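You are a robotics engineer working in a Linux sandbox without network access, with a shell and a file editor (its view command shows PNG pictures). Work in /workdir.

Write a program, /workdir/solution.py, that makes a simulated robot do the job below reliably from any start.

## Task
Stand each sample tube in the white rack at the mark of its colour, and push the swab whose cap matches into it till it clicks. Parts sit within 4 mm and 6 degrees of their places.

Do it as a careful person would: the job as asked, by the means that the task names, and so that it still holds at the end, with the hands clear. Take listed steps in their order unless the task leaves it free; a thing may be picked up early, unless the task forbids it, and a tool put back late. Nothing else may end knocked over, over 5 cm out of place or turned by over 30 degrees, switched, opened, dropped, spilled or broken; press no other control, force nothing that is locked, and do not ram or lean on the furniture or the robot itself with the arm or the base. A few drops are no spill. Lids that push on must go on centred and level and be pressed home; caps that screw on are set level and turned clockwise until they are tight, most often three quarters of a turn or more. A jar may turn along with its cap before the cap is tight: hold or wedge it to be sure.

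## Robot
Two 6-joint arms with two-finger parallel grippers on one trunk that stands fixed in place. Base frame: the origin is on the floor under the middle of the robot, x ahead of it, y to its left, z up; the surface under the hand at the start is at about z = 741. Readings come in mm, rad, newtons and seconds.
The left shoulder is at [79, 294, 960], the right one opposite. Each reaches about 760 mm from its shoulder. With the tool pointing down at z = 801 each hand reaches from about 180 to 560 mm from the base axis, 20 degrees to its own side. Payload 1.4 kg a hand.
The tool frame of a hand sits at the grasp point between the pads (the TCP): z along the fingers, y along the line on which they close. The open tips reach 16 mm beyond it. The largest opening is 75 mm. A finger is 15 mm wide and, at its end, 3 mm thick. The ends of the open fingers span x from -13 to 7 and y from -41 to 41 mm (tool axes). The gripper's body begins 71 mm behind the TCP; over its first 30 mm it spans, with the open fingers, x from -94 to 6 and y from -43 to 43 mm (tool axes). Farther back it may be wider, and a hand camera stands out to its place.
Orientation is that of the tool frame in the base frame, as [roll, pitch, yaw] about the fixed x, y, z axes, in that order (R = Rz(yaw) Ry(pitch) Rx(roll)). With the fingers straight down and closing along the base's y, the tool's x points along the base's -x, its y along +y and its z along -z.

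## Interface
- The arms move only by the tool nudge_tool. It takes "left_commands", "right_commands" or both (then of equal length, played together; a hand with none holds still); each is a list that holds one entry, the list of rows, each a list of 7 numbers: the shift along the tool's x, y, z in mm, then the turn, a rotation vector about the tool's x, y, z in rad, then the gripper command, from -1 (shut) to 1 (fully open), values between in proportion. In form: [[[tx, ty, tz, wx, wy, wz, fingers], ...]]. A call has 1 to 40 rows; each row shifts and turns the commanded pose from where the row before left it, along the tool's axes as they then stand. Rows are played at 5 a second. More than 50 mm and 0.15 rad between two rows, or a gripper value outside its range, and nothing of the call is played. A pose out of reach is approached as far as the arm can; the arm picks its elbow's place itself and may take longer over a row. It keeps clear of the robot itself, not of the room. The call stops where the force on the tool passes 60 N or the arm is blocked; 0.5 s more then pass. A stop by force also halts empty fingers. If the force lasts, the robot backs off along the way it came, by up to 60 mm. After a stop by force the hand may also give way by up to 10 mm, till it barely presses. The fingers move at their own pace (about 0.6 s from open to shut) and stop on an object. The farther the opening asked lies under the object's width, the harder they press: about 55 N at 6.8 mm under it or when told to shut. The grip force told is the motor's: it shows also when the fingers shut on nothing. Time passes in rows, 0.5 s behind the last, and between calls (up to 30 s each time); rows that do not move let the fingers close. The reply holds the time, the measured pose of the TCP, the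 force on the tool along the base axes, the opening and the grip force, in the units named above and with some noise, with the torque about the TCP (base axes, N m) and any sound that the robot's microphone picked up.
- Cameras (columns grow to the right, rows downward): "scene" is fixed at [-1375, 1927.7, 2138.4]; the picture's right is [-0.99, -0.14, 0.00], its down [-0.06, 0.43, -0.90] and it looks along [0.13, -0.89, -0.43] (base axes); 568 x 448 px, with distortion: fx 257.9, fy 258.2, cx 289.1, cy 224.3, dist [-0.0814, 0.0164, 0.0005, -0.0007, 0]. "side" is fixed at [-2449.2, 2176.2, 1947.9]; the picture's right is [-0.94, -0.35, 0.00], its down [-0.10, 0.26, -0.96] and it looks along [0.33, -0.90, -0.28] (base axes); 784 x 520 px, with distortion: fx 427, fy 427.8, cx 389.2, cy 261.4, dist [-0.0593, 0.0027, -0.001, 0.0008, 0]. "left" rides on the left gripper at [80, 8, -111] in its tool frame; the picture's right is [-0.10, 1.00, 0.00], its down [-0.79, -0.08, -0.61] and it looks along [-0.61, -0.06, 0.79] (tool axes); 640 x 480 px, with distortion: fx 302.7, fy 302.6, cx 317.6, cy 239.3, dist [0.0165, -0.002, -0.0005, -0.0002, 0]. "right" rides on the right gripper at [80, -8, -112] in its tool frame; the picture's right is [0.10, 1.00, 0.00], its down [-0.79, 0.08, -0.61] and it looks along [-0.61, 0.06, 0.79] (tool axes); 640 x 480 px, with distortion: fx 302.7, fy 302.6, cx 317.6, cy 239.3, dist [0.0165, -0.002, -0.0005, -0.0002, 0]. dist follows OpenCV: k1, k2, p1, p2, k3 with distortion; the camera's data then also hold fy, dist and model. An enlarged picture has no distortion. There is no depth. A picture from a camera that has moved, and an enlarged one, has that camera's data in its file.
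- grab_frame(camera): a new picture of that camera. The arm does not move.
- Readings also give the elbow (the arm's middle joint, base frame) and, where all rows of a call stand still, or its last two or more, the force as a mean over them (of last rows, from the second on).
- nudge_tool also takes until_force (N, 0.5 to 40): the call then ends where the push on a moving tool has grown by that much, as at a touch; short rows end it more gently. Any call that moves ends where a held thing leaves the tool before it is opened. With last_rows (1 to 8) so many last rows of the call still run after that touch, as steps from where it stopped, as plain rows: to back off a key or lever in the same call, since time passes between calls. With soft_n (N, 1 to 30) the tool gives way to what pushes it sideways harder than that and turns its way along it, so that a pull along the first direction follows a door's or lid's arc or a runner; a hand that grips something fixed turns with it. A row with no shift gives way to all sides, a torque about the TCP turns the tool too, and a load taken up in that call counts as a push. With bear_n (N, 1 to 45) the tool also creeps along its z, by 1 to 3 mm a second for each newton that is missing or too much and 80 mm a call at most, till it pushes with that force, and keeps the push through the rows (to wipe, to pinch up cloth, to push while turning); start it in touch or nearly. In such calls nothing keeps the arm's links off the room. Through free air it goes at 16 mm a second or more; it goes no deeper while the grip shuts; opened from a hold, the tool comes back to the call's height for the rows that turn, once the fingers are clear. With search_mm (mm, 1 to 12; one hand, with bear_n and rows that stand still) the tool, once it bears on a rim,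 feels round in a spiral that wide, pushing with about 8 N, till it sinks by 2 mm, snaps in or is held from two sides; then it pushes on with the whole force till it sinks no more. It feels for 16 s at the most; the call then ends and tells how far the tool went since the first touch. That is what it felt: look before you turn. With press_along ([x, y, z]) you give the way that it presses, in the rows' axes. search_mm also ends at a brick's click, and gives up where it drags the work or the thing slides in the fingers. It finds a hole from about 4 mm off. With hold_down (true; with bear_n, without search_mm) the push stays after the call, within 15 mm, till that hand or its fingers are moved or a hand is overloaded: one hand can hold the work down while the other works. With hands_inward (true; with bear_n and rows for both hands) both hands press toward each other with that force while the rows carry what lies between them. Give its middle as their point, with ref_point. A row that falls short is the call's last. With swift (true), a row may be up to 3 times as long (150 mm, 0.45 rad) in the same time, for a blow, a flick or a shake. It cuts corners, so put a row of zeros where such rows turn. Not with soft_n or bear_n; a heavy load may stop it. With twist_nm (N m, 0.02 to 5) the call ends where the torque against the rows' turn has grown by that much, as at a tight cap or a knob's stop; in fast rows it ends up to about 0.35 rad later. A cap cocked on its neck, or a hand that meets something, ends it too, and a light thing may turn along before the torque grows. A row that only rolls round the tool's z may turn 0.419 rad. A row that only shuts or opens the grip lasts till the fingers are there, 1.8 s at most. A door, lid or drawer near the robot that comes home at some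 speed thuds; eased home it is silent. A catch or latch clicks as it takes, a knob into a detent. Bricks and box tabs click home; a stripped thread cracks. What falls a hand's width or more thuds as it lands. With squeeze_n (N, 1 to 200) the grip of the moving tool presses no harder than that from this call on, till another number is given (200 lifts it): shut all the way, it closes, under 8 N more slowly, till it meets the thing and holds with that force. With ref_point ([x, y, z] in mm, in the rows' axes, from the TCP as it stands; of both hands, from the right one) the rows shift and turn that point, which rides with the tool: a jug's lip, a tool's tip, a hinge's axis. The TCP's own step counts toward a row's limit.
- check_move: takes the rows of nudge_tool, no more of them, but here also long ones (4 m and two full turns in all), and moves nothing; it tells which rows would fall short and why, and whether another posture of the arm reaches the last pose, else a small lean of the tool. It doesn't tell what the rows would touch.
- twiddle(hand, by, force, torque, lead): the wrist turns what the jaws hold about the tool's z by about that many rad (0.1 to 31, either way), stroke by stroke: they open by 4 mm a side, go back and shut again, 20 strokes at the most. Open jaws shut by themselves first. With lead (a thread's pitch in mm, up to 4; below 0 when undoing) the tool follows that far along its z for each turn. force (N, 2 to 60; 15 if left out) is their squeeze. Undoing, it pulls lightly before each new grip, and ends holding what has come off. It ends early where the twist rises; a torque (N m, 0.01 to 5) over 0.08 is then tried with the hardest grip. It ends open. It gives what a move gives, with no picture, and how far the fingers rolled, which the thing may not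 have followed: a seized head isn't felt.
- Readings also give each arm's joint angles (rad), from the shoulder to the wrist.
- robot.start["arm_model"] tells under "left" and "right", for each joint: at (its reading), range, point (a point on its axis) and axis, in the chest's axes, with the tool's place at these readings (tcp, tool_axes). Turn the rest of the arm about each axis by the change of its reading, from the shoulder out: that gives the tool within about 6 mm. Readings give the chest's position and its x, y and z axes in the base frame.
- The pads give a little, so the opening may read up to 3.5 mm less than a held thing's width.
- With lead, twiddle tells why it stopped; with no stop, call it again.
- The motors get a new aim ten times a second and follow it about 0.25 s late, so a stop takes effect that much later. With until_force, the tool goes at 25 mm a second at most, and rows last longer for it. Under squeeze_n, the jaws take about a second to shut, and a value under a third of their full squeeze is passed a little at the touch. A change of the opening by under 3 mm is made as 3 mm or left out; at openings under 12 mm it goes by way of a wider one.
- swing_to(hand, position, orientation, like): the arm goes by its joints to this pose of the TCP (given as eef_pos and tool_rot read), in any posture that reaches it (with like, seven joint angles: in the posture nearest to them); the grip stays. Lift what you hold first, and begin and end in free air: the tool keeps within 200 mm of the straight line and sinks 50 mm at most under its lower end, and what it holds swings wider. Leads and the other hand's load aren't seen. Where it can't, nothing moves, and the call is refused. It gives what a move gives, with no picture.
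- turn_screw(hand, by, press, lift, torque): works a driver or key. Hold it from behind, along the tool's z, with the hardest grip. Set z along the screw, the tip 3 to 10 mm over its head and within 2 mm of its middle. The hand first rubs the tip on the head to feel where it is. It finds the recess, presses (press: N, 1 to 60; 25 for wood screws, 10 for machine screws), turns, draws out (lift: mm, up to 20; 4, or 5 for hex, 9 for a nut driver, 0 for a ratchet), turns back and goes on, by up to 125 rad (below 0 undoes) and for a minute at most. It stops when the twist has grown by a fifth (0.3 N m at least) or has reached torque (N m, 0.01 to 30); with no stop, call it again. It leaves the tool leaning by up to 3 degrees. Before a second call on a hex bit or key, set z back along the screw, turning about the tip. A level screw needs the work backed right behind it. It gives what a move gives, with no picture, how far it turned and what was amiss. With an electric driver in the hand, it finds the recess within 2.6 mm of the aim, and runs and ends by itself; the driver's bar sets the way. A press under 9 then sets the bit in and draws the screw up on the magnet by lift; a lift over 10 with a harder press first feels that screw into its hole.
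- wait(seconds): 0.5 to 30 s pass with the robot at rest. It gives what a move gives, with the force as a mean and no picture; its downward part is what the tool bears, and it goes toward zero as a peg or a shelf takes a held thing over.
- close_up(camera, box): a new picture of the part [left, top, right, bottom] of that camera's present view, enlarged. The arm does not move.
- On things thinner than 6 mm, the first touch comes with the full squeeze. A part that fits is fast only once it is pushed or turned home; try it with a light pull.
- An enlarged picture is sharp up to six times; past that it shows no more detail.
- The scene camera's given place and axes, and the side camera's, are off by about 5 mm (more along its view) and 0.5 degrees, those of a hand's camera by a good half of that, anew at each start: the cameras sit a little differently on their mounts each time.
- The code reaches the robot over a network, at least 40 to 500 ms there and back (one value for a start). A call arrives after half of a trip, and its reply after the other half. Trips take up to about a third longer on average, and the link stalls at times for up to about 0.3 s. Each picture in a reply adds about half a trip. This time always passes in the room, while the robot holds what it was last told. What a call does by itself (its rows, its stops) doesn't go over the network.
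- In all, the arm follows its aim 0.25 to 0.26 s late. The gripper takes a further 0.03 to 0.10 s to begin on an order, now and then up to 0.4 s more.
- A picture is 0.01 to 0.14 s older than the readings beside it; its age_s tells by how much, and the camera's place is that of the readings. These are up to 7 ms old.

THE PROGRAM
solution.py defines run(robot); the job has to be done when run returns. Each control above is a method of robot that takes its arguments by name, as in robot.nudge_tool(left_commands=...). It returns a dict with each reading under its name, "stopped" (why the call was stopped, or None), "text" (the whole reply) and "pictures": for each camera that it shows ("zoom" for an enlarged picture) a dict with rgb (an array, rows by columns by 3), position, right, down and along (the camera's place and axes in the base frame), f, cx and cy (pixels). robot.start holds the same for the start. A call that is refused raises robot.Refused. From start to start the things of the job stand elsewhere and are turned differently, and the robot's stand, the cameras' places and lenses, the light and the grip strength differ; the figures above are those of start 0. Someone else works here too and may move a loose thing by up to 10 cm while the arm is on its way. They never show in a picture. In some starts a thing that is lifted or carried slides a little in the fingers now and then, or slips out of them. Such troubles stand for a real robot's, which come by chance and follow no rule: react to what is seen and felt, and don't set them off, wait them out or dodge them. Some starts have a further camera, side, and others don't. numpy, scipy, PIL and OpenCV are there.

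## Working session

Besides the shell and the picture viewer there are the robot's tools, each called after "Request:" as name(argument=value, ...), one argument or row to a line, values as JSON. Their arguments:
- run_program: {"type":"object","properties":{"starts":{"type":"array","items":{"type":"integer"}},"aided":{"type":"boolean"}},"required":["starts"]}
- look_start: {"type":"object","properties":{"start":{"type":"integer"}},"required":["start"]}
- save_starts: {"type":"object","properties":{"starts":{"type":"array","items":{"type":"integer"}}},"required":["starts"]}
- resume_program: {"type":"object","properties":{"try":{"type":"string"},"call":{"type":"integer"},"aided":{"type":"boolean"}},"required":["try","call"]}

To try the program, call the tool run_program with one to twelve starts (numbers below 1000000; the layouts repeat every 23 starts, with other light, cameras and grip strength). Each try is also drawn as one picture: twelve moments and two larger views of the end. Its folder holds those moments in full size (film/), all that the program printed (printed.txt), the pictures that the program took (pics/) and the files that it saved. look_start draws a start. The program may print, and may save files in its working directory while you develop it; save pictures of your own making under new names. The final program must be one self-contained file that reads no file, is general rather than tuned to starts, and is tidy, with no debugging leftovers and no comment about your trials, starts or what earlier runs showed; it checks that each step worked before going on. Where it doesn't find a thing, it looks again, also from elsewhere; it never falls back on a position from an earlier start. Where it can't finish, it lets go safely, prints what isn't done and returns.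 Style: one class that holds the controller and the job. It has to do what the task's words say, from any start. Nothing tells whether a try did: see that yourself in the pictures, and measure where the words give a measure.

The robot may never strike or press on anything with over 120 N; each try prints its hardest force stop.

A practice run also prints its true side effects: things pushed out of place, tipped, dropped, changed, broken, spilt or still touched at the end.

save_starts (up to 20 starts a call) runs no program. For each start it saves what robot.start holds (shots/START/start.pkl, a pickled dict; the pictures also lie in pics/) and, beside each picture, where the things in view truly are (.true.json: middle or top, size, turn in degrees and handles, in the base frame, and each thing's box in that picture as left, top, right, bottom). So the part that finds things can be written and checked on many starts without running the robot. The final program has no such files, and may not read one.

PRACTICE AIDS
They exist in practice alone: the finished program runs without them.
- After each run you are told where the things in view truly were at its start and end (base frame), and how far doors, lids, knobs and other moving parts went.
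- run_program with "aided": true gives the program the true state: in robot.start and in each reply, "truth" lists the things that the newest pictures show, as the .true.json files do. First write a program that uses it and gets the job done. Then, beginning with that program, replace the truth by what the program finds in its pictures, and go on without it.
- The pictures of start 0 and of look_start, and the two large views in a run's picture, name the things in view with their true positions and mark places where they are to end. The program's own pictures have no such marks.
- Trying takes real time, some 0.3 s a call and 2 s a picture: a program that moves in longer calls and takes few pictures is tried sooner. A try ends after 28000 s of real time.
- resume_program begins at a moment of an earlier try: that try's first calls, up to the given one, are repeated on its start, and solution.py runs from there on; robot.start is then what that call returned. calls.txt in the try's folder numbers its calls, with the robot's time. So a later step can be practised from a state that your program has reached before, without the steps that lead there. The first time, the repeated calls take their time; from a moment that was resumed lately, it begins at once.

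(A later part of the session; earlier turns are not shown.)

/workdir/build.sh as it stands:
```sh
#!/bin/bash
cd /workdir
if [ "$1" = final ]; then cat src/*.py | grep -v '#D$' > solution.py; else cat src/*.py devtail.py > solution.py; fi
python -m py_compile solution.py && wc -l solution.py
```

Request:
run_program(
  starts=[57,99,138,139,140,141,145,146],
)

```text
start 57: the program ran to its end; ended at 660 s after 435 calls; force stops 0; side effects: none; picture: runs/024_start57/film.png
truly, at the start (base frame, mm): red banded tube middle [387.0, 232.0, 786.0], turned -84.0 degrees; yellow banded tube middle [271.0, 220.0, 786.0], turned -84.0 degrees; green banded tube middle [426.0, 236.0, 786.0], turned -84.0 degrees; blue banded tube middle [310.0, 224.0, 786.0], turned -84.0 degrees; purple banded tube middle [348.0, 228.0, 786.0], turned -84.0 degrees; red capped swab middle [331.0, -264.0, 793.0], turned -57.0 degrees; yellow capped swab middle [428.0, -200.0, 793.0], turned -57.0 degrees; green capped swab middle [363.0, -243.0, 793.0], turned -57.0 degrees; blue capped swab middle [298.0, -286.0, 793.0], turned -57.0 degrees; purple capped swab middle [396.0, -222.0, 793.0], turned -57.0 degrees; grey tube block middle [348.0, 228.0, 753.0], turned -84.0 degrees; swab stand middle [363.0, -243.0, 779.0], turned -57.0 degrees; teal swab middle [458.0, 377.0, 755.0], turned 0.0 degrees; teal swab middle [458.0, 404.0, 755.0], turned 0.0 degrees; oil stained swab middle [458.0, 430.0, 755.0], turned 0.0 degrees; label card middle [316.0, 472.0, 770.0], turned -90.0 degrees
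truly, at the end (base frame, mm): red banded tube middle [428.0, 65.0, 787.0], turned -82.0 degrees; yellow banded tube middle [428.0, 24.0, 787.0], turned -73.0 degrees; green banded tube middle [427.0, -18.0, 786.0], turned -87.0 degrees; blue banded tube middle [427.0, -60.0, 786.0], turned -82.0 degrees; purple banded tube middle [427.0, -102.0, 786.0], turned -91.0 degrees; red capped swab middle [428.0, 65.0, 804.0], turned -46.0 degrees; yellow capped swab middle [428.0, 24.0, 804.0], turned -55.0 degrees; green capped swab middle [427.0, -18.0, 804.0], turned -57.0 degrees; blue capped swab middle [427.0, -60.0, 804.0], turned -48.0 degrees; purple capped swab middle [427.0, -102.0, 804.0], turned -56.0 degrees; label card middle [316.0, 472.0, 770.0], turned -90.0 degrees; label block middle [331.0, 472.0, 754.0], turned -90.0 degrees; swab stand middle [366.0, -241.0, 779.0], turned -56.0 degrees; grey tube block middle [355.0, 226.0, 753.0], turned -84.0 degrees; teal swab middle [458.0, 377.0, 755.0], turned 0.0 degrees; teal swab middle [458.0, 404.0, 755.0], turned 0.0 degrees
done: 10 troubles 1 lost 0

start 99: the program ran to its end; ended at 811 s after 462 calls; force stops 0; side effects: none; picture: runs/024_start99/film.png
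truly, at the start (base frame, mm): red banded tube middle [535.0, 122.0, 787.0], turned -126.0 degrees; yellow banded tube middle [437.0, 195.0, 787.0], turned -126.0 degrees; green banded tube middle [568.0, 98.0, 787.0], turned -126.0 degrees; blue banded tube middle [470.0, 171.0, 787.0], turned -126.0 degrees; purple banded tube middle [502.0, 147.0, 787.0], turned -126.0 degrees; red capped swab middle [378.0, -273.0, 795.0], turned -125.0 degrees; yellow capped swab middle [478.0, -343.0, 795.0], turned -125.0 degrees; green capped swab middle [411.0, -297.0, 795.0], turned -125.0 degrees; blue capped swab middle [344.0, -250.0, 795.0], turned -125.0 degrees; purple capped swab middle [444.0, -320.0, 795.0], turned -125.0 degrees; label card middle [417.0, 455.0, 769.0], turned -96.0 degrees; label block middle [431.0, 453.0, 753.0], turned -96.0 degrees; swab stand middle [411.0, -297.0, 779.0], turned -125.0 degrees; oil stained swab middle [553.0, 400.0, 754.0], turned -6.0 degrees; teal swab middle [556.0, 425.0, 754.0], turned -6.0 degrees; teal swab middle [551.0, 375.0, 754.0], turned -6.0 degrees
truly, at the end (base frame, mm): red banded tube middle [484.0, 43.0, 788.0], turned -111.0 degrees; yellow banded tube middle [480.0, -1.0, 788.0], turned -125.0 degrees; green banded tube middle [475.0, -44.0, 788.0], turned -121.0 degrees; blue banded tube middle [471.0, -88.0, 788.0], turned -145.0 degrees; purple banded tube middle [466.0, -131.0, 788.0], turned -153.0 degrees; red capped swab middle [484.0, 43.0, 806.0], turned -104.0 degrees; yellow capped swab middle [480.0, -1.0, 806.0], turned -89.0 degrees; green capped swab middle [475.0, -44.0, 806.0], turned -118.0 degrees; blue capped swab middle [471.0, -88.0, 806.0], turned -127.0 degrees; purple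 capped swab middle [466.0, -130.0, 806.0], turned -121.0 degrees; swab stand middle [412.0, -296.0, 779.0], turned -125.0 degrees; label card middle [417.0, 455.0, 769.0], turned -96.0 degrees; label block middle [431.0, 453.0, 753.0], turned -96.0 degrees; teal swab middle [548.0, 349.0, 754.0], turned -6.0 degrees; teal swab middle [551.0, 375.0, 754.0], turned -6.0 degrees; oil stained swab middle [553.0, 400.0, 754.0], turned -6.0 degrees
done: 10 troubles 1 lost 0

start 138: the program ran to its end; ended at 658 s after 385 calls; force stops 0; side effects: none; picture: runs/024_start138/film.png
truly, at the start (base frame, mm): red banded tube middle [429.0, 282.0, 791.0], turned -128.0 degrees; yellow banded tube middle [329.0, 359.0, 791.0], turned -128.0 degrees; green banded tube middle [463.0, 256.0, 791.0], turned -128.0 degrees; blue banded tube middle [362.0, 334.0, 791.0], turned -128.0 degrees; purple banded tube middle [396.0, 308.0, 791.0], turned -128.0 degrees; red capped swab middle [362.0, -188.0, 800.0], turned -84.0 degrees; yellow capped swab middle [488.0, -176.0, 800.0], turned -84.0 degrees; green capped swab middle [404.0, -184.0, 800.0], turned -84.0 degrees; blue capped swab middle [320.0, -192.0, 800.0], turned -84.0 degrees; purple capped swab middle [446.0, -180.0, 800.0], turned -84.0 degrees; grey tube block middle [396.0, 308.0, 756.0], turned -128.0 degrees; swab stand middle [404.0, -184.0, 783.0], turned -84.0 degrees; teal swab middle [497.0, 455.0, 756.0], turned -5.0 degrees; sample swab leaflet middle [645.0, 119.0, 874.0], turned -85.0 degrees; teal swab middle [499.0, 480.0, 756.0], turned -5.0 degrees; label card middle [363.0, 558.0, 771.0], turned -95.0 degrees
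truly, at the end (base frame, mm): red banded tube middle [441.0, 151.0, 792.0], turned -133.0 degrees; yellow banded tube middle [438.0, 105.0, 792.0], turned -153.0 degrees; green banded tube middle [434.0, 60.0, 792.0], turned -135.0 degrees; blue banded tube middle [431.0, 15.0, 792.0], turned -152.0 degrees; purple banded tube middle [427.0, -30.0, 792.0], turned -143.0 degrees; red capped swab middle [441.0, 151.0, 811.0], turned -66.0 degrees; yellow capped swab middle [438.0, 105.0, 811.0], turned -61.0 degrees; green capped swab middle [434.0, 61.0, 811.0], turned -87.0 degrees; blue capped swab middle [431.0, 15.0, 811.0], turned -95.0 degrees; purple capped swab middle [427.0, -30.0, 811.0], turned -92.0 degrees; grey tube block middle [402.0, 307.0, 756.0], turned -128.0 degrees; label card middle [363.0, 558.0, 771.0], turned -95.0 degrees; swab stand middle [405.0, -183.0, 783.0], turned -85.0 degrees; label block middle [378.0, 557.0, 756.0], turned -95.0 degrees; swab rest middle [503.0, 531.0, 748.0], turned -95.0 degrees
done: 10 troubles 0 lost 0

start 139: the program ran to its end; ended at 615 s after 415 calls; force stops 0; side effects: none; picture: runs/024_start139/film.png
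truly, at the start (base frame, mm): red banded tube middle [444.0, 229.0, 782.0], turned -112.0 degrees; yellow banded tube middle [333.0, 275.0, 782.0], turned -112.0 degrees; green banded tube middle [482.0, 214.0, 782.0], turned -112.0 degrees; blue banded tube middle [370.0, 260.0, 782.0], turned -112.0 degrees; purple banded tube middle [407.0, 244.0, 782.0], turned -112.0 degrees; red capped swab middle [314.0, -187.0, 790.0], turned -95.0 degrees; yellow capped swab middle [434.0, -198.0, 790.0], turned -95.0 degrees; green capped swab middle [354.0, -190.0, 790.0], turned -95.0 degrees; blue capped swab middle [274.0, -183.0, 790.0], turned -95.0 degrees; purple capped swab middle [394.0, -194.0, 790.0], turned -95.0 degrees; grey tube block middle [407.0, 244.0, 749.0], turned -112.0 degrees; teal swab middle [480.0, 380.0, 750.0], turned -4.0 degrees; teal swab middle [482.0, 404.0, 750.0], turned -4.0 degrees; label card middle [344.0, 475.0, 765.0], turned -94.0 degrees; oil stained swab middle [483.0, 427.0, 750.0], turned -4.0 degrees; label block middle [359.0, 474.0, 749.0], turned -94.0 degrees
truly, at the end (base frame, mm): red banded tube middle [430.0, 65.0, 783.0], turned -114.0 degrees; yellow banded tube middle [427.0, 22.0, 783.0], turned -124.0 degrees; green banded tube middle [424.0, -21.0, 783.0], turned -115.0 degrees; blue banded tube middle [421.0, -64.0, 783.0], turned -121.0 degrees; purple banded tube middle [419.0, -107.0, 783.0], turned -125.0 degrees; red capped swab middle [430.0, 65.0, 801.0], turned -95.0 degrees; yellow capped swab middle [427.0, 22.0, 801.0], turned -103.0 degrees; green capped swab middle [424.0, -21.0, 801.0], turned -110.0 degrees; blue capped swab middle [421.0, -64.0, 801.0], turned -120.0 degrees; purple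 capped swab middle [419.0, -107.0, 801.0], turned -115.0 degrees; label card middle [344.0, 475.0, 765.0], turned -94.0 degrees; label block middle [359.0, 474.0, 749.0], turned -94.0 degrees; swab stand middle [354.0, -190.0, 775.0], turned -95.0 degrees; grey tube block middle [410.0, 244.0, 749.0], turned -113.0 degrees; teal swab middle [480.0, 380.0, 750.0], turned -4.0 degrees; teal swab middle [482.0, 404.0, 750.0], turned -4.0 degrees
done: 10 troubles 0 lost 0

start 140: the program ran to its end; ended at 632 s after 400 calls; force stops 0; side effects: none; picture: runs/024_start140/film.png
truly, at the start (base frame, mm): red banded tube middle [536.0, 143.0, 793.0], turned -109.0 degrees; yellow banded tube middle [413.0, 185.0, 793.0], turned -109.0 degrees; green banded tube middle [577.0, 129.0, 793.0], turned -109.0 degrees; blue banded tube middle [454.0, 171.0, 793.0], turned -109.0 degrees; purple banded tube middle [495.0, 157.0, 793.0], turned -109.0 degrees; red capped swab middle [468.0, -256.0, 802.0], turned -100.0 degrees; yellow capped swab middle [596.0, -278.0, 802.0], turned -100.0 degrees; green capped swab middle [510.0, -264.0, 802.0], turned -100.0 degrees; blue capped swab middle [425.0, -249.0, 802.0], turned -100.0 degrees; purple capped swab middle [553.0, -271.0, 802.0], turned -100.0 degrees; label card middle [378.0, 430.0, 772.0], turned -91.0 degrees; label block middle [393.0, 430.0, 756.0], turned -91.0 degrees; teal swab middle [521.0, 460.0, 755.0], turned -1.0 degrees; teal swab middle [521.0, 436.0, 755.0], turned -1.0 degrees; teal swab middle [521.0, 483.0, 755.0], turned -1.0 degrees; teal swab middle [520.0, 413.0, 755.0], turned -1.0 degrees
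truly, at the end (base frame, mm): red banded tube middle [483.0, 31.0, 794.0], turned -103.0 degrees; yellow banded tube middle [483.0, -15.0, 794.0], turned -106.0 degrees; green banded tube middle [481.0, -62.0, 794.0], turned -108.0 degrees; blue banded tube middle [480.0, -108.0, 794.0], turned -115.0 degrees; purple banded tube middle [480.0, -155.0, 794.0], turned -109.0 degrees; red capped swab middle [483.0, 31.0, 813.0], turned -83.0 degrees; yellow capped swab middle [483.0, -15.0, 813.0], turned -91.0 degrees; green capped swab middle [481.0, -62.0, 813.0], turned -95.0 degrees; blue capped swab middle [480.0, -108.0, 813.0], turned -107.0 degrees; purple capped swab middle [480.0, -155.0, 813.0], turned -98.0 degrees; label card middle [378.0, 430.0, 772.0], turned -91.0 degrees; label block middle [393.0, 430.0, 756.0], turned -91.0 degrees; swab stand middle [511.0, -264.0, 785.0], turned -100.0 degrees; swab rest middle [520.0, 413.0, 748.0], turned -91.0 degrees; grey tube block middle [499.0, 155.0, 757.0], turned -109.0 degrees
done: 10 troubles 0 lost 0

start 141: the program ran to its end; ended at 864 s after 519 calls; force stops 0; side effects: none; picture: runs/024_start141/film.png
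truly, at the start (base frame, mm): red banded tube middle [387.0, 152.0, 786.0], turned -33.0 degrees; yellow banded tube middle [318.0, 46.0, 786.0], turned -33.0 degrees; green banded tube middle [410.0, 187.0, 786.0], turned -33.0 degrees; blue banded tube middle [341.0, 81.0, 786.0], turned -33.0 degrees; purple banded tube middle [364.0, 117.0, 786.0], turned -33.0 degrees; yellow capped swab middle [653.0, -188.0, 794.0], turned -70.0 degrees; teal swab middle [191.0, 402.0, 751.0], turned 39.0 degrees; teal swab middle [207.0, 381.0, 751.0], turned 39.0 degrees; travel case leaflet middle [299.0, 664.0, 869.0], turned -51.0 degrees; teal swab middle [224.0, 361.0, 751.0], turned 39.0 degrees; teal swab middle [240.0, 341.0, 751.0], turned 39.0 degrees; oil stained swab middle [257.0, 320.0, 751.0], turned 39.0 degrees; swab rest middle [240.0, 341.0, 743.0], turned -51.0 degrees; teal swab middle [273.0, 300.0, 751.0], turned 39.0 degrees; teal swab middle [290.0, 280.0, 751.0], turned 39.0 degrees; grey tube block middle [364.0, 117.0, 750.0], turned -33.0 degrees
truly, at the end (base frame, mm): red banded tube middle [459.0, 23.0, 787.0], turned 3.0 degrees; yellow banded tube middle [488.0, -12.0, 787.0], turned -42.0 degrees; green banded tube middle [516.0, -47.0, 787.0], turned -36.0 degrees; blue banded tube middle [544.0, -83.0, 787.0], turned -49.0 degrees; purple banded tube middle [573.0, -118.0, 787.0], turned -42.0 degrees; red capped swab middle [459.0, 23.0, 805.0], turned -37.0 degrees; yellow capped swab middle [488.0, -12.0, 805.0], turned -38.0 degrees; green capped swab middle [516.0, -47.0, 805.0], turned -43.0 degrees; blue capped swab middle [544.0, -83.0, 805.0], turned -37.0 degrees; purple capped swab middle [573.0, -118.0, 805.0],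 turned -68.0 degrees; swab rest middle [240.0, 341.0, 743.0], turned -51.0 degrees; travel case leaflet middle [299.0, 664.0, 869.0], turned -51.0 degrees; grey tube block middle [366.0, 116.0, 750.0], turned -34.0 degrees; swab stand middle [575.0, -215.0, 778.0], turned -70.0 degrees
done: 10 troubles 2 lost 0

start 145: the program ran to its end; ended at 716 s after 477 calls; force stops 0; side effects: none; picture: runs/024_start145/film.png
truly, at the start (base frame, mm): red banded tube middle [535.0, 122.0, 787.0], turned -126.0 degrees; yellow banded tube middle [437.0, 195.0, 787.0], turned -126.0 degrees; green banded tube middle [568.0, 98.0, 787.0], turned -126.0 degrees; purple banded tube middle [502.0, 147.0, 787.0], turned -126.0 degrees; red capped swab middle [378.0, -273.0, 795.0], turned -125.0 degrees; green capped swab middle [411.0, -297.0, 795.0], turned -125.0 degrees; blue capped swab middle [344.0, -250.0, 795.0], turned -125.0 degrees; label card middle [417.0, 455.0, 769.0], turned -96.0 degrees; label block middle [431.0, 453.0, 753.0], turned -96.0 degrees; swab stand middle [411.0, -297.0, 779.0], turned -125.0 degrees; oil stained swab middle [553.0, 400.0, 754.0], turned -6.0 degrees; teal swab middle [556.0, 425.0, 754.0], turned -6.0 degrees; teal swab middle [551.0, 375.0, 754.0], turned -6.0 degrees; teal swab middle [559.0, 450.0, 754.0], turned -6.0 degrees; teal swab middle [548.0, 349.0, 754.0], turned -6.0 degrees; teal swab middle [562.0, 475.0, 754.0], turned -6.0 degrees
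truly, at the end (base frame, mm): red banded tube middle [484.0, 43.0, 788.0], turned -111.0 degrees; yellow banded tube middle [480.0, -1.0, 788.0], turned -122.0 degrees; green banded tube middle [475.0, -44.0, 788.0], turned -125.0 degrees; blue banded tube middle [470.0, -88.0, 788.0], turned -138.0 degrees; purple banded tube middle [466.0, -131.0, 788.0], turned -153.0 degrees; red capped swab middle [484.0, 43.0, 806.0], turned -104.0 degrees; yellow capped swab middle [480.0, -1.0, 806.0], turned -101.0 degrees; green capped swab middle [475.0, -44.0, 806.0], turned -118.0 degrees; blue capped swab middle [471.0, -88.0, 806.0], turned -130.0 degrees; purple capped swab middle [466.0, -131.0, 806.0], turned -109.0 degrees; swab stand middle [412.0, -296.0, 779.0], turned -125.0 degrees; label card middle [417.0, 455.0, 769.0], turned -96.0 degrees; label block middle [431.0, 453.0, 753.0], turned -96.0 degrees; swab rest middle [556.0, 425.0, 746.0], turned -96.0 degrees; grey tube block middle [504.0, 146.0, 753.0], turned -127.0 degrees
done: 10 troubles 0 lost 0

start 146: the program ran to its end; ended at 841 s after 503 calls; force stops 0; side effects: none; picture: runs/024_start146/film.png
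truly, at the start (base frame, mm): red banded tube middle [578.0, 211.0, 795.0], turned -109.0 degrees; yellow banded tube middle [468.0, 248.0, 795.0], turned -109.0 degrees; green banded tube middle [615.0, 198.0, 795.0], turned -109.0 degrees; blue banded tube middle [505.0, 236.0, 795.0], turned -109.0 degrees; purple banded tube middle [541.0, 223.0, 795.0], turned -109.0 degrees; red capped swab middle [457.0, -152.0, 803.0], turned -103.0 degrees; yellow capped swab middle [571.0, -177.0, 803.0], turned -103.0 degrees; green capped swab middle [495.0, -160.0, 803.0], turned -103.0 degrees; blue capped swab middle [420.0, -143.0, 803.0], turned -103.0 degrees; purple capped swab middle [533.0, -169.0, 803.0], turned -103.0 degrees; grey tube block middle [541.0, 223.0, 763.0], turned -109.0 degrees; label card middle [390.0, 511.0, 780.0], turned -87.0 degrees; teal swab middle [536.0, 426.0, 764.0], turned 3.0 degrees; label block middle [405.0, 512.0, 764.0], turned -87.0 degrees; teal swab middle [535.0, 451.0, 764.0], turned 3.0 degrees; oil stained swab middle [534.0, 477.0, 764.0], turned 3.0 degrees
truly, at the end (base frame, mm): red banded tube middle [522.0, 110.0, 796.0], turned -101.0 degrees; yellow banded tube middle [524.0, 69.0, 796.0], turned -102.0 degrees; green banded tube middle [526.0, 27.0, 796.0], turned -105.0 degrees; blue banded tube middle [528.0, -15.0, 796.0], turned -107.0 degrees; purple banded tube middle [530.0, -56.0, 796.0], turned -108.0 degrees; red capped swab middle [522.0, 110.0, 814.0], turned -106.0 degrees; yellow capped swab middle [524.0, 69.0, 814.0], turned -94.0 degrees; green capped swab middle [526.0, 27.0, 814.0], turned -107.0 degrees; blue capped swab middle [528.0, -15.0, 814.0], turned -114.0 degrees; purple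 capped swab middle [530.0, -56.0, 814.0], turned -100.0 degrees; label card middle [390.0, 511.0, 780.0], turned -87.0 degrees; label block middle [405.0, 512.0, 764.0], turned -87.0 degrees; swab rest middle [533.0, 503.0, 756.0], turned -87.0 degrees; grey tube block middle [542.0, 223.0, 763.0], turned -109.0 degrees; swab stand middle [498.0, -158.0, 789.0], turned -103.0 degrees
done: 10 troubles 0 lost 0
```

```bash
cd /workdir && ./build.sh final && python lint.py; wc -l solution.py; grep -n "#D" solution.py | head; grep TROUBLE runs/024*/notes.txt
```

```text
1296 solution.py
undefined set() unused imports set() unused consts set()
unread attrs set()
1296 solution.py
runs/024_start141/notes.txt:[60 104s] TROUBLE finish blue tube True
runs/024_start141/notes.txt:[311 512s] TROUBLE plug
runs/024_start57/notes.txt:[252 394s] TROUBLE plug
runs/024_start99/notes.txt:[271 481s] TROUBLE plug
```

```bash
cd /workdir && sed -n 1,520p solution.py
```

```text
"""Stand the sample tubes in the rack by colour and click the matching swab into each.

The hand cameras guide every move. Outlines of the rack, the tubes and the swabs are fitted to
the pictures; the rack, which is fixed, also calibrates the arms' readings and the size of the set.
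Lengths are in mm, poses are 4 x 4 matrices in the base frame, twists are (shift, rotation vector).
"""
from functools import cache, partial
from itertools import chain, islice, pairwise, permutations, product
from types import SimpleNamespace

import cv2
import numpy as np
from scipy.linalg import block_diag
from scipy.spatial.transform import Rotation

HUES = {'red': 0, 'yellow': 44, 'green': 140, 'blue': 218, 'purple': 278}
COLOURS = list(HUES)
DARK, PALE, ANY = 5, 6, 7             # kinds of edge beside the five colours
JOINTS = [0, 1, 3, 4, 5, 6]           # the joints that move, among the seven readings
UP = np.array([0., 0., 1.])

# The set at scale 1. A tube or swab has its origin in the middle of its top, with z up.
RACK_HEIGHT, HOLE_PITCH, HOLE_DEPTH = 40., 45., 34.
TUBE_RADIUS, TUBE_LENGTH = 8.5, 90.
CAP_RADIUS, CAP_HEIGHT, PLUG_END, STICK_RADIUS, SWAB_LENGTH = 7.63, 25., 34.2, 1.27, 103.3

# Of each kind: its top over the table in its holder, that holder's half width and height,
# the middle of its colour under its top, and where a fallen one can be taken (depth under its top, radius).
KINDS = {'tube': SimpleNamespace(stored=95., shelf=(24., 30.), middle=17., radius=TUBE_RADIUS, length=TUBE_LENGTH,
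                                 holds=[(depth, TUBE_RADIUS) for depth in (13, 30, 45, 60, 77)]),
         'swab': SimpleNamespace(stored=110., shelf=(14., 85.), middle=12., radius=CAP_RADIUS, length=SWAB_LENGTH,
                                 holds=[(8, CAP_RADIUS), (46, STICK_RADIUS), (62, STICK_RADIUS)])}

# A finger from the gripper's body to its tip: z in the tool's frame, its least x, its thickness.
FINGER = np.array([[-100, -94, 28], [-62, -94, 28], [-52, -75, 25], [-30, -45, 15], [-12, -30, 8], [16, -6, 3]])
# Balls round the gripper's body, the wrist and the camera's bracket: middle in the tool's frame, radius.
HAND_BALLS = np.array([[-44, 0, -120, 36], [-44, 0, -175, 48], [45, 0, -115, 14]])
CAMERA_RADIUS = 28.

PICK_OPENING = 33.
SQUEEZE = {TUBE_RADIUS: 30, CAP_RADIUS: 50, STICK_RADIUS: 20}         # N, by the radius of the part that is held
JOINT_STIFFNESS = np.array([300, 300, 300, 14, 14, 8]) * 1000.        # N mm per rad
LIFT_SLACK = np.array([0, 0, -0.005, 0.014, 0, 0])                    # rad lost to friction as a descent turns upward

# Deviations of an arm's errors: joint offsets, turn and shift in the base's and in the tool's axes,
# and a local rest that fades as the hand travels.
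ARM_ERRORS = np.repeat([0.023, 0.023, 4.5, 0.013, 3., 0.005, 1., 0.003], 3)


# ---------------------------------------------------------------- geometry

def turn(vector):
    """The rotation matrix of a rotation vector."""
    return cv2.Rodrigues(np.asarray(vector, float))[0]


def skew(v):
    return np.array([[0, -v[2], v[1]], [v[2], 0, -v[0]], [-v[1], v[0], 0]])


def unit(v):
    return v / (np.linalg.norm(v, axis=-1, keepdims=True) + 1e-12)


def frame(position=(0, 0, 0), rotation=np.eye(3)):
    pose = np.eye(4)
    pose[:3, :3], pose[:3, 3] = rotation, position
    return pose


def inverse(pose):
    return frame(-pose[:3, :3].T @ pose[:3, 3], pose[:3, :3].T)


def carry(pose, points):
    """Points given in the frame of a pose, in the frame that the pose is given in."""
    return np.asarray(points, float) @ pose[:3, :3].T + pose[:3, 3]


def shifted(pose, shift):
    return frame(pose[:3, 3] + shift, pose[:3, :3])


def twisted(pose, twist):
    return frame(pose[:3, 3] + twist[:3], turn(twist[3:]) @ pose[:3, :3])


def twist_to(start, end):
    spin = Rotation.from_matrix(end[:3, :3] @ start[:3, :3].T).as_rotvec()
    return np.r_[end[:3, 3] - start[:3, 3], spin]


def spread(shift, degrees, axes=np.eye(3)):
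    """The covariance of a twist, from its deviations along and about the given axes."""
    root = np.kron(np.eye(2), axes) * np.r_[np.ones(3) * shift, np.ones(3) * np.radians(degrees)]
    return root @ root.T


def aligned(rotation, axis):
    """The rotation, turned by the least that lays its z along an axis."""
    spin = np.cross(rotation[:, 2], axis)
    return turn(unit(spin) * np.arctan2(np.linalg.norm(spin), rotation[:, 2] @ axis)) @ rotation


def upright(pose, degrees=8):
    return pose[2, 2] > np.cos(np.radians(degrees))


def lying(yaw, rise=0.):
    """The rotation of an item whose top points along the heading yaw, so many rad over the level."""
    return turn(UP * yaw) @ turn([0, np.pi / 2 - rise, 0])


def attitude(yaw, tilt):
    """Fingers down, then leaning out by tilt degrees towards the heading yaw."""
    return turn(UP * np.radians(yaw)) @ turn([0, -np.radians(tilt), 0]) @ np.diag([-1., 1., -1.])


@cache
def finger_hull():
    """Points on the finger that lies towards the tool's y, with the fingers shut."""
    points = []
    for z in np.linspace(-100, 16, 16):
        back, thickness = (np.interp(z, FINGER[:, 0], FINGER[:, column]) for column in (1, 2))
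        points += product(np.linspace(6, back, 2 - int(back / 14)), (0, thickness), [z])
    return np.array(points)


def gaps(points, boxes):
    """How far each point is from the nearest of the boxes; less than zero within one.

    A box stands on the table and is x, y, yaw, its half sizes along x and y, a radius round that, and its top.
    """
    local = ((points[:, None, :2] - boxes[:, :2]) @ [1, 1j]) * np.exp(-1j * boxes[:, 2])
    x, y, z = abs(local.real) - boxes[:, 3], abs(local.imag) - boxes[:, 4], points[:, 2:] - boxes[:, 6]
    aside = np.where(np.minimum(x, y) > 0, np.hypot(x, y), np.maximum(x, y)) - boxes[:, 5]
    return np.where(np.minimum(aside, z) > 0, np.hypot(aside, z), np.maximum(aside, z)).min(1)


def forward(arm, angles):
    """The tool's pose at these joint angles, and the Jacobian of its twist."""
    rotation, offset, axes, points = np.eye(3), np.zeros(3), [], []
    for axis, point, angle in zip(arm.axes, arm.points, angles - arm.zero):
        axes.append(rotation @ axis)
        points.append(rotation @ point + offset)
        rotation = rotation @ turn(axis * angle)
        offset = points[-1] - rotation @ point
    pose = frame(offset, rotation) @ arm.home
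    return pose, np.vstack([np.cross(axes, pose[:3, 3] - points).T, np.transpose(axes)])


def solve(arm, pose, angles, margin=0.):
    """Joint angles for a pose, beginning at the given ones, and whether they reach it."""
    weight = np.r_[1, 1, 1, 200, 200, 200]
    for _ in range(25):
        now, jacobian = forward(arm, angles)
        error, jacobian = weight * twist_to(now, pose), weight[:, None] * jacobian
        if np.linalg.norm(error) < 0.3:
            return angles, True
        step = np.linalg.solve(jacobian.T @ jacobian + 60 * np.eye(6), jacobian.T @ error)
        angles = np.clip(angles + step * min(1, 0.5 / np.abs(step).max()),
                         arm.limits[:, 0] + margin, arm.limits[:, 1] - margin)
    return angles, False


# ---------------------------------------------------------------- outlines
# An outline is an array with a row for each sample of an edge that shows from the eye:
# its point, the edge's direction, a direction out of the surface that it bounds, and its kind.

def segment(start, end, out, kind, count):
    start, end = np.array(start, float), np.array(end, float)
    share = (np.arange(count)[:, None] + 0.75) / (count + 0.5)
    return np.c_[start + share * (end - start), np.tile(np.r_[unit(end - start), out, kind], (count, 1))]


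def flanks(eye, top, bottom, kind, count):
    """Both sides of a cone or cylinder between two (radius, height) pairs."""
    sides = []
    for sign in (-1, 1):
        angle = np.arctan2(eye[1], eye[0]) + sign * np.arccos(min(1, top[0] / np.hypot(*eye[:2])))
        out = np.array([np.cos(angle), np.sin(angle), 0])
        sides.append(segment(top[0] * out + top[1] * UP, bottom[0] * out + bottom[1] * UP, out, kind, count))
    return np.vstack(sides)


def ring(eye, radius, height, out, kind, angles=np.linspace(-1, 1, 7)):
    """An arc of a circle, at angles from its nearest point; out is 1 where the surface lies below it, else -1."""
    angle = np.arctan2(eye[1], eye[0]) + np.asarray(angles)
    cos, sin, zero = np.cos(angle), np.sin(angle), 0 * angle
    return np.c_[radius * cos, radius * sin, zero + height, -sin, cos, zero, zero, zero, zero + out, zero + kind]


def end(eye, circles, out, kind, count=7):
    """The rim that bounds a rounded end, out of its (radius, height) circles; out is 1 at the top."""
    rise = (eye[2] - circles[0][1]) / np.hypot(*eye[:2])
    radius, height = max(circles, key=lambda circle: circle[0] * abs(rise) + circle[1] * out)
    return ring(eye, radius, height, out, kind, np.linspace(-1, 1, count) * (count - 1) / 6 + np.pi * (rise * out > 0))


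def tube_outline(eye, colour, free):
    """A tube's band and label, with the rim of one in a hole and the foot of a free one."""
    kind, band = COLOURS.index(colour), TUBE_RADIUS + 0.05
    edges = [flanks(eye, (band, -6.2), (band, -28), kind, 7), flanks(eye, (8.5, -32), (8.5, -52), ANY, 4),
             ring(eye, band, -6.2, 1, kind), ring(eye, band, -28, -1, kind)]
    if not free:
        return np.vstack(edges + [ring(eye, 8.4, 0, 1, ANY, np.pi + np.linspace(-1.4, 1.4, 11))])
    return np.vstack(edges + [ring(eye, band, -51.9, -1, ANY), flanks(eye, (8.42, -53), (8.42, -87), ANY, 6),
                              end(eye, [(8.35, -88.1), (6.5, -TUBE_LENGTH)], -1, ANY)])


def swab_outline(eye, colour, free):
    """A swab's cap; of a free one, which no hole hides, also the plug, the stick and the bud."""
    kind, flange = COLOURS.index(colour), 8.64
    edges = [flanks(eye, (CAP_RADIUS, -1.5), (CAP_RADIUS, -17), kind, 6),
             flanks(eye, (flange, -21.3), (flange, -CAP_HEIGHT), kind, 3),
             end(eye, [(CAP_RADIUS, -1.1), (6.53, 0)], 1, ANY, 5)]
    if not free:
        return np.vstack(edges + [ring(eye, flange, -CAP_HEIGHT, -1, kind, np.linspace(-1.2, 1.2, 9))])
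    return np.vstack(edges + [ring(eye, flange, -CAP_HEIGHT, -1, kind, (-1.2, -1, -0.8, 0.8, 1, 1.2)),
                              end(eye, [(5.25, -30.6), (3.6, -PLUG_END)], -1, kind, 5),
                              flanks(eye, (STICK_RADIUS, -42), (STICK_RADIUS, -85), ANY, 5),
                              ring(eye, 1.3, -88, 1, PALE, (-0.2, 0, 0.2)),
                              flanks(eye, (2.65, -94), (2.65, -99), ANY, 3),
                              end(eye, [(1.4, -SWAB_LENGTH)], -1, ANY, 3)])


def finger_outline(opening):
    """The ends of both fingers as their own camera sees them, in the tool's frame."""
    edges = []
    for side in (-1, 1):
        y, out = side * opening / 2, np.array([0., side, 0.])
        edges += [segment((-7.4, y, 14), (-19.8, y, 0), -out, DARK, 6),
                  segment((4.9, y + side * 3.45, 14), (5.9, y + side * 5.45, -2), out, DARK, 6),
                  segment((5.1, y + side * 0.4, 16), (5.1, y + side * 1.8, 16), UP, DARK, 3)]
    return np.vstack(edges)


def rack_outline(eye, order):
    """The marks on the rack's top and front. Its origin is on the middle hole, x to its back."""
    edges = []
    for slot, colour in enumerate(order):
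        y, kind = (slot - 2) * HOLE_PITCH, COLOURS.index(colour)
        faces = [((-15, y, 0.2), (-27, y, 0.2), 2), ((-30.2, y, -3.7), (-30.2, y, -18.2), 0)]
        for first, second, normal in faces:
            first, second, side = np.array(first), np.array(second), np.array([0, 14., 0])
            if unit(eye - first)[normal] * (normal - 1) > 0.2:
                across = unit(second - first)
                edges += [segment(first - side, first + side, -across, kind, 6),
                          segment(second - side, second + side, across, kind, 6),
                          segment(first - side, second - side, -unit(side), kind, 4),
                          segment(first + side, second + side, unit(side), kind, 4)]
    return np.vstack(edges + [np.zeros((0, 10))])


# ---------------------------------------------------------------- pictures

def pixels(view, points):
    """Where points of the base frame show in a view."""
    local = carry(inverse(view.camera), points)
    x = local[..., :2] / np.maximum(local[..., 2:], 1.)
    r2, (k1, k2, p1, p2) = np.minimum((x * x).sum(-1, keepdims=True), 3), view.dist[:4]
    x = x * (1 + k1 * r2 + k2 * r2 * r2 + 2 * x @ [[p2], [p1]]) + r2 * [p2, p1]
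    return x * view.focal + view.centre


def on_level(view, pixel, height):
    """The point at this height that shows at a pixel."""
    aim = (pixel - view.centre) / view.focal
    for _ in range(3):
        aim = aim + (pixel - pixels(view, carry(view.camera, 100 * np.r_[aim, 1]))) / view.focal
    ray = view.camera[:3, :3] @ np.r_[aim, 1]
    return view.camera[:3, 3] + ray * (height - view.camera[2, 3]) / min(ray[2], -0.05)


def crossing(first, pixel, second, other):
    """The point between the rays of two views' pixels where they pass closest, and their distance there."""
    eyes = np.array([first.camera[:3, 3], second.camera[:3, 3]])
    rays = unit([on_level(first, pixel, 0), on_level(second, other, 0)] - eyes)
    points = eyes + rays * np.linalg.lstsq(rays.T * [1, -1], eyes[1] - eyes[0], rcond=None)[0][:, None]
    return points.mean(0), np.linalg.norm(points[0] - points[1])


def in_sight(view, points):
    """Which points lie in the picture and not behind the hand's own gripper."""
    pixel, size = pixels(view, points), view.image.shape[1::-1]
    eye, local = carry(inverse(view.tool), view.camera[:3, 3]), carry(inverse(view.tool), points)
    _, y, z = (eye + (local - eye) * eye[0] / np.maximum(eye[0] - local[:, :1], 1)).T
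    aside, back = np.abs(y) - view.opening / 2, 18 - z
    thickness = 6 + 0.3 * back + 0.5 * np.maximum(back - 25, 0)
    finger = (back > 0) & (aside > -1.5 - 0.06 * view.opening) & (aside < thickness)
    hidden = (local[:, 0] < 4) & (finger | (z < -50)) & view.masked
    return ~hidden & (pixel > 4).all(1) & (pixel < np.subtract(size, 5)).all(1)


def likeness(rgb, kind):
    """How well, from 0 to 1, the pixels match a colour. The warm ones have to stand out from wood."""
    hue, saturation, value = cv2.split(cv2.cvtColor(rgb / 255, cv2.COLOR_RGB2HSV))
    if kind == DARK:
        return np.clip((0.42 - value) * 8, 0, 1) * np.clip((0.1 - saturation * value) * 25, 0, 1)
    width, least = (14, 0.55) if HUES[COLOURS[kind]] < 90 else (30, 0.25)
    off = (hue - HUES[COLOURS[kind]] + 180) % 360 - 180
    return np.exp(-(off / width) ** 2) * np.clip((saturation - least) * 10, 0, 1) * np.clip(value * 20 - 1, 0, 1)


def patches(view, colour):
    """The middle and the area in pixels of each patch of a colour."""
    mask = likeness(cv2.GaussianBlur(view.image, (0, 0), 0.7), COLOURS.index(colour)) > 0.4
    mask = cv2.morphologyEx(mask.astype(np.uint8), cv2.MORPH_OPEN, np.ones((2, 2), np.uint8))
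    _, _, stats, middles = cv2.connectedComponentsWithStats(mask, connectivity=4)
    return [(middle - 0.5, area) for middle, area in zip(middles[1:], stats[1:, 4]) if area >= 15]


def find_edges(view, pixel, normal, kind, reach):
    """The offset of the best edge within reach along each normal, and its strength."""
    step = 0.5 * view.zoom ** 0.5
    count = int(reach.max() / step) + 7
    offsets = np.arange(-count, count + 1) * step
    spots = pixel[:, None] + offsets[:, None] * normal[:, None]
    along = (normal[:, ::-1] * [-1, 1])[:, None] * view.zoom ** 0.5
    profile = sum(cv2.remap(view.image, np.float32(spots + side * along), None, cv2.INTER_LINEAR,
                            borderMode=cv2.BORDER_REPLICATE) for side in (-1, 0, 1)) / 3
    profile = cv2.GaussianBlur(profile, (5, 1), 1.)
    change, offsets = profile[:, 6:-4] - profile[:, 4:-6], offsets[5:-5]
    size = np.linalg.norm(change, axis=2)
    score = size.copy()
    for index in np.unique(kind[kind < PALE]):
        like = likeness(profile[kind == index], index)
        score[kind == index] *= like[:, :-10] * (1 - 0.85 * like[:, 10:])
    score[kind == PALE] = np.maximum(-1.5 * change[kind == PALE, :, 2], 0)
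    score *= np.abs(offsets) <= reach[:, None] + step
    nearness = 1 / (1 + (offsets / reach[:, None]) ** 2 * np.where(kind == ANY, 3, 0.5)[:, None])
    rows = np.arange(len(pixel))[:, None]
    best = np.clip((score * nearness).argmax(1), 2, len(offsets) - 3)[:, None]
    peak = np.clip(best - 2 + size[rows, best + np.arange(-2, 3)].argmax(1)[:, None], 1, len(offsets) - 2)
    before, at, after = size[rows, peak + np.arange(-1, 2)].T
    fine = np.clip((before - after) / np.minimum(2 * (before - 2 * at + after), -1e-6), -1, 1)
    return offsets[peak[:, 0]] + step * fine, score[rows, best][:, 0]


def rack_guesses(view, height):
    """Each row of five differently coloured marks, as a rack's pose and its order of colours."""
    spots = [(colour, on_level(view, middle, height)) for colour in COLOURS
             for middle, area in patches(view, colour) if area < 4000]
    guesses = {}
    for (first, a), (last, b) in permutations(spots, 2):
        step = (b - a) / 4
        if first != last and 0.82 < np.linalg.norm(step) / HOLE_PITCH < 1.2 and np.cross(a, step)[2] > 0:
            near = [min(spots, key=lambda spot: np.linalg.norm(spot[1] - a - slot * step)) for slot in range(5)]
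            order = tuple(colour for colour, _ in near)
            if len(set(order)) == 5 and all(np.linalg.norm(near[slot][1] - a - slot * step) < 9 for slot in range(5)):
                back, eye = np.cross(unit(step), UP), view.camera[:3, 3]
                middle = eye + ((a + b) / 2 - eye) * HOLE_PITCH / np.linalg.norm(step)
                guesses[tuple(np.round(middle / 6))] = frame(middle + 21 * back, np.c_[back, unit(step), UP]), order
    return list(guesses.values())


def fit(view, outline, scale, prior, covariance, start=None, reaches=(6, 4, 2.5, 1.5, 1, 0.8)):
    """Fit an outline's pose to a view, looking for its edges within ever fewer mm.

    A seventh unknown takes up how far blur carries all edges outward.
    Gives the pose, its covariance, the number and share of edges in sight that agree with it, and a score.
    """
    pose, stiffness = prior if start is None else start, block_diag(np.linalg.inv(covariance), 0.25 ** -2)
    for reach in reaches:
        edges = outline(carry(inverse(pose), view.camera[:3, 3]) / scale)
        edges = edges[in_sight(view, carry(pose, scale * edges[:, :3]))]
        if len(edges) < 8:
            return SimpleNamespace(pose=prior, covariance=covariance, count=0, share=0., score=-99.)
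        points, kind = carry(pose, scale * edges[:, :3]), edges[:, 9].astype(int)
        pixel = pixels(view, points)
        slope = np.stack([pixels(view, points + 0.1 * axis) - pixel for axis in np.eye(3)], 2) / 0.1
        tangent, out = (np.einsum('nij,nj->ni', slope, edges[:, i:i + 3] @ pose[:3, :3].T) for i in (3, 6))
        normal = unit(tangent[:, ::-1] * [-1, 1])
        normal *= np.where((normal * out).sum(1) < 0, -1, 1)[:, None]
        slope = np.einsum('ni,nij->nj', normal, slope)
        span = np.maximum(reach * np.linalg.norm(slope, axis=1), 1.5)
        offset, strength = find_edges(view, pixel, normal, kind, span)
        jacobian = np.c_[slope, np.cross(points - pose[:3, 3], slope), np.ones(len(slope))]
        found = strength > 3.5
        trust = found * np.minimum(strength / 10, 1) * ((kind < ANY) | (reach < 3)) / (0.4 ** 2 * view.zoom)
        step, pull = np.zeros(7), stiffness[:, :6] @ twist_to(pose, prior)
        for narrowing in (1, 0.6, 0.35, 0.35):
            weight = trust / (1 + ((offset - jacobian @ step) / (narrowing * span)) ** 2) ** 2
            information = jacobian.T @ (jacobian * weight[:, None]) + stiffness
            step = np.linalg.solve(information, jacobian.T @ (weight * offset) + pull)
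        pose = twisted(pose, step[:6])
    agree = found & (np.abs(offset - jacobian @ step) < 0.7 * view.zoom ** 0.5)
    return SimpleNamespace(pose=pose, covariance=np.linalg.inv(information)[:6, :6], count=agree.sum(),
                           share=agree.mean(), score=agree.sum() - 0.7 * (~agree).sum())

# ---------------------------------------------------------------- the controller and the job

class Job:
    def __init__(self, robot):
        self.robot, self.reply = robot, robot.start
        # What the rack's pictures calibrate: the scale, the rack's x, y, z and yaw, both arms' errors.
        self.state = np.r_[1., 450, 0, 781, 0, np.zeros(48)]
        self.doubt = np.diag(np.r_[0.05, 100, 100, 10, 0.5, ARM_ERRORS, ARM_ERRORS] ** 2)
        self.order, self.clicked, self.chance = None, False, np.random.default_rng(0)
        self.arms = [self.make_arm(name, index) for index, name in enumerate(('left', 'right'))]
        self.items = {(kind, colour): SimpleNamespace(kind=kind, colour=colour, name=f'{colour} {kind}',
                                                      pose=None, holder=None, last=None, missed=[], failures=0,
                                                      seated=False, clicked=False, **vars(KINDS[kind]))
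                      for kind in KINDS for colour in COLOURS}

    def make_arm(self, name, index):
        model, chest = self.reply['arm_model'][name], np.array(self.reply['chest position'])
        zero, limits, points, axes = (np.array(model[key])[JOINTS] for key in ('at', 'range', 'point', 'axis'))
        home = frame(model['tcp'] + chest, Rotation.from_matrix(np.transpose(model['tool_axes'])).as_matrix())
        arm = SimpleNamespace(name=name, side=1 - 2 * index, zero=zero, limits=limits, points=points + chest,
                              axes=unit(axes), home=home, errors=slice(5 + 24 * index, 29 + 24 * index),
                              opening=75., held=None, span=0., grip=None, source=None, parked=False, calibrated=False)
        picture = self.reply['pictures'][name]
        arm.shoulder = arm.points[0]
        arm.command = arm.seen_from = self.reading(arm)
        arm.focal = picture['f']
        arm.told_mount = arm.mount = inverse(arm.command) @ self.told_camera(picture)
        return arm

    # ------------------------------------------------------------ where the hands and the rack are

    @property
    def scale(self):
        return self.state[0]

    @property
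    def rack(self):
        return frame(self.state[1:4], turn(UP * self.state[4]))

    @property
    def facing(self):
        """The heading in degrees that meets the rack's front squarely."""
        return np.degrees(self.state[4])

    @property
    def table(self):
        return self.state[3] - RACK_HEIGHT * self.scale

    def hole(self, colour):
        return carry(self.rack, [0, (self.order.index(colour) - 2) * HOLE_PITCH * self.scale, 0])

    def reading(self, arm):
        rotation = Rotation.from_euler('xyz', self.reply[f'{arm.name}_tool_rot']).as_matrix()
        return frame(self.reply[f'{arm.name}_eef_pos'], rotation)

    def angles(self, arm):
        return np.array(self.reply[f'{arm.name}_joint angles'])[JOINTS]

    def width(self, arm):
        return self.reply[f'{arm.name}_gripper_width']

    @staticmethod
    def told_camera(picture):
        axes = np.transpose([picture['right'], picture['down'], picture['along']])
        return frame(picture['position'], Rotation.from_matrix(axes).as_matrix())

    @staticmethod
    def error_map(arm, angles):
        """The tool's twist off its reading for each of the arm's errors."""
        pose, jacobian = forward(arm, angles)
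        return np.c_[jacobian, np.eye(6), np.kron(np.eye(2), pose[:3, :3]), np.eye(6)]

    def correction(self, arm, angles):
        return self.error_map(arm, angles) @ self.state[arm.errors]

    def tool(self, arm):
        """Where the tool truly is."""
        return twisted(self.reading(arm), self.correction(arm, self.angles(arm)))

    def as_read(self, arm, pose, angles, margin=0.):
        """The reading and the joint angles with which the tool truly has a pose, and whether it reaches."""
        for _ in range(2):
            reading = twisted(pose, -self.correction(arm, angles))
            angles, reached = solve(arm, reading, angles, margin)
        return twisted(pose, -self.correction(arm, angles)), angles, reached

    # ------------------------------------------------------------ seeing

    def make_view(self, arm, picture):
        view = SimpleNamespace(
            arm=arm, image=np.float32(picture['rgb']), zoom=picture['f'] / arm.focal, masked=True,
            focal=np.array([picture['f'], picture.get('fy', picture['f'])]),
            centre=np.array([picture['cx'], picture['cy']]), dist=np.array(picture.get('dist', np.zeros(5))),
            reading=self.told_camera(picture) @ inverse(arm.told_mount),
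            angles=self.angles(arm), opening=self.width(arm))
        return self.place(view)

    def place(self, view):
        """Give a view the best known pose of its camera."""
        view.tool = twisted(view.reading, self.correction(view.arm, view.angles))
        view.camera = view.tool @ view.arm.mount
        return view

    def calibrate_mount(self, arm, views):
        """Find from the fingertips in the pictures where the camera truly sits on the hand."""
        shifts = []
        for view in views:
            view.masked = False
            found = fit(self.place(view), lambda eye: finger_outline(view.opening), 1, view.tool, spread(4, 0.1),
                        reaches=(9, 6, 4, 2.5, 1.5, 1))
            view.masked = True
            if found.share > 0.72:
                shifts.append((inverse(view.tool) @ found.pose)[:3, 3])
        if shifts:
            arm.mount = shifted(arm.mount, -np.median(shifts, axis=0))
        return bool(shifts)

    def calibrate(self, view, guess=None):
        """Fit the rack to a view and learn from it, in a Kalman step. Tells whether it showed."""
        arm, moved = view.arm, twist_to(view.arm.seen_from, view.reading)
        fade = np.ones(len(self.state))
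        fade[arm.errors][18:] = np.exp(-np.linalg.norm(moved[:3]) / 200 - np.linalg.norm(moved[3:]) - 0.02)
        self.state *= fade
        self.doubt = self.doubt * np.outer(fade, fade)
        self.doubt[arm.errors, arm.errors] += np.diag((1 - fade[arm.errors] ** 2) * ARM_ERRORS ** 2)
        arm.seen_from, rack = view.reading, self.rack
        self.place(view)
        effect, lever = np.zeros((6, len(self.state))), np.eye(6)
        lever[:3, 3:] = -skew(rack[:3, 3] - view.tool[:3, 3])
        effect[:3, 0] = (view.camera[:3, 3] - rack[:3, 3]) / self.scale
```

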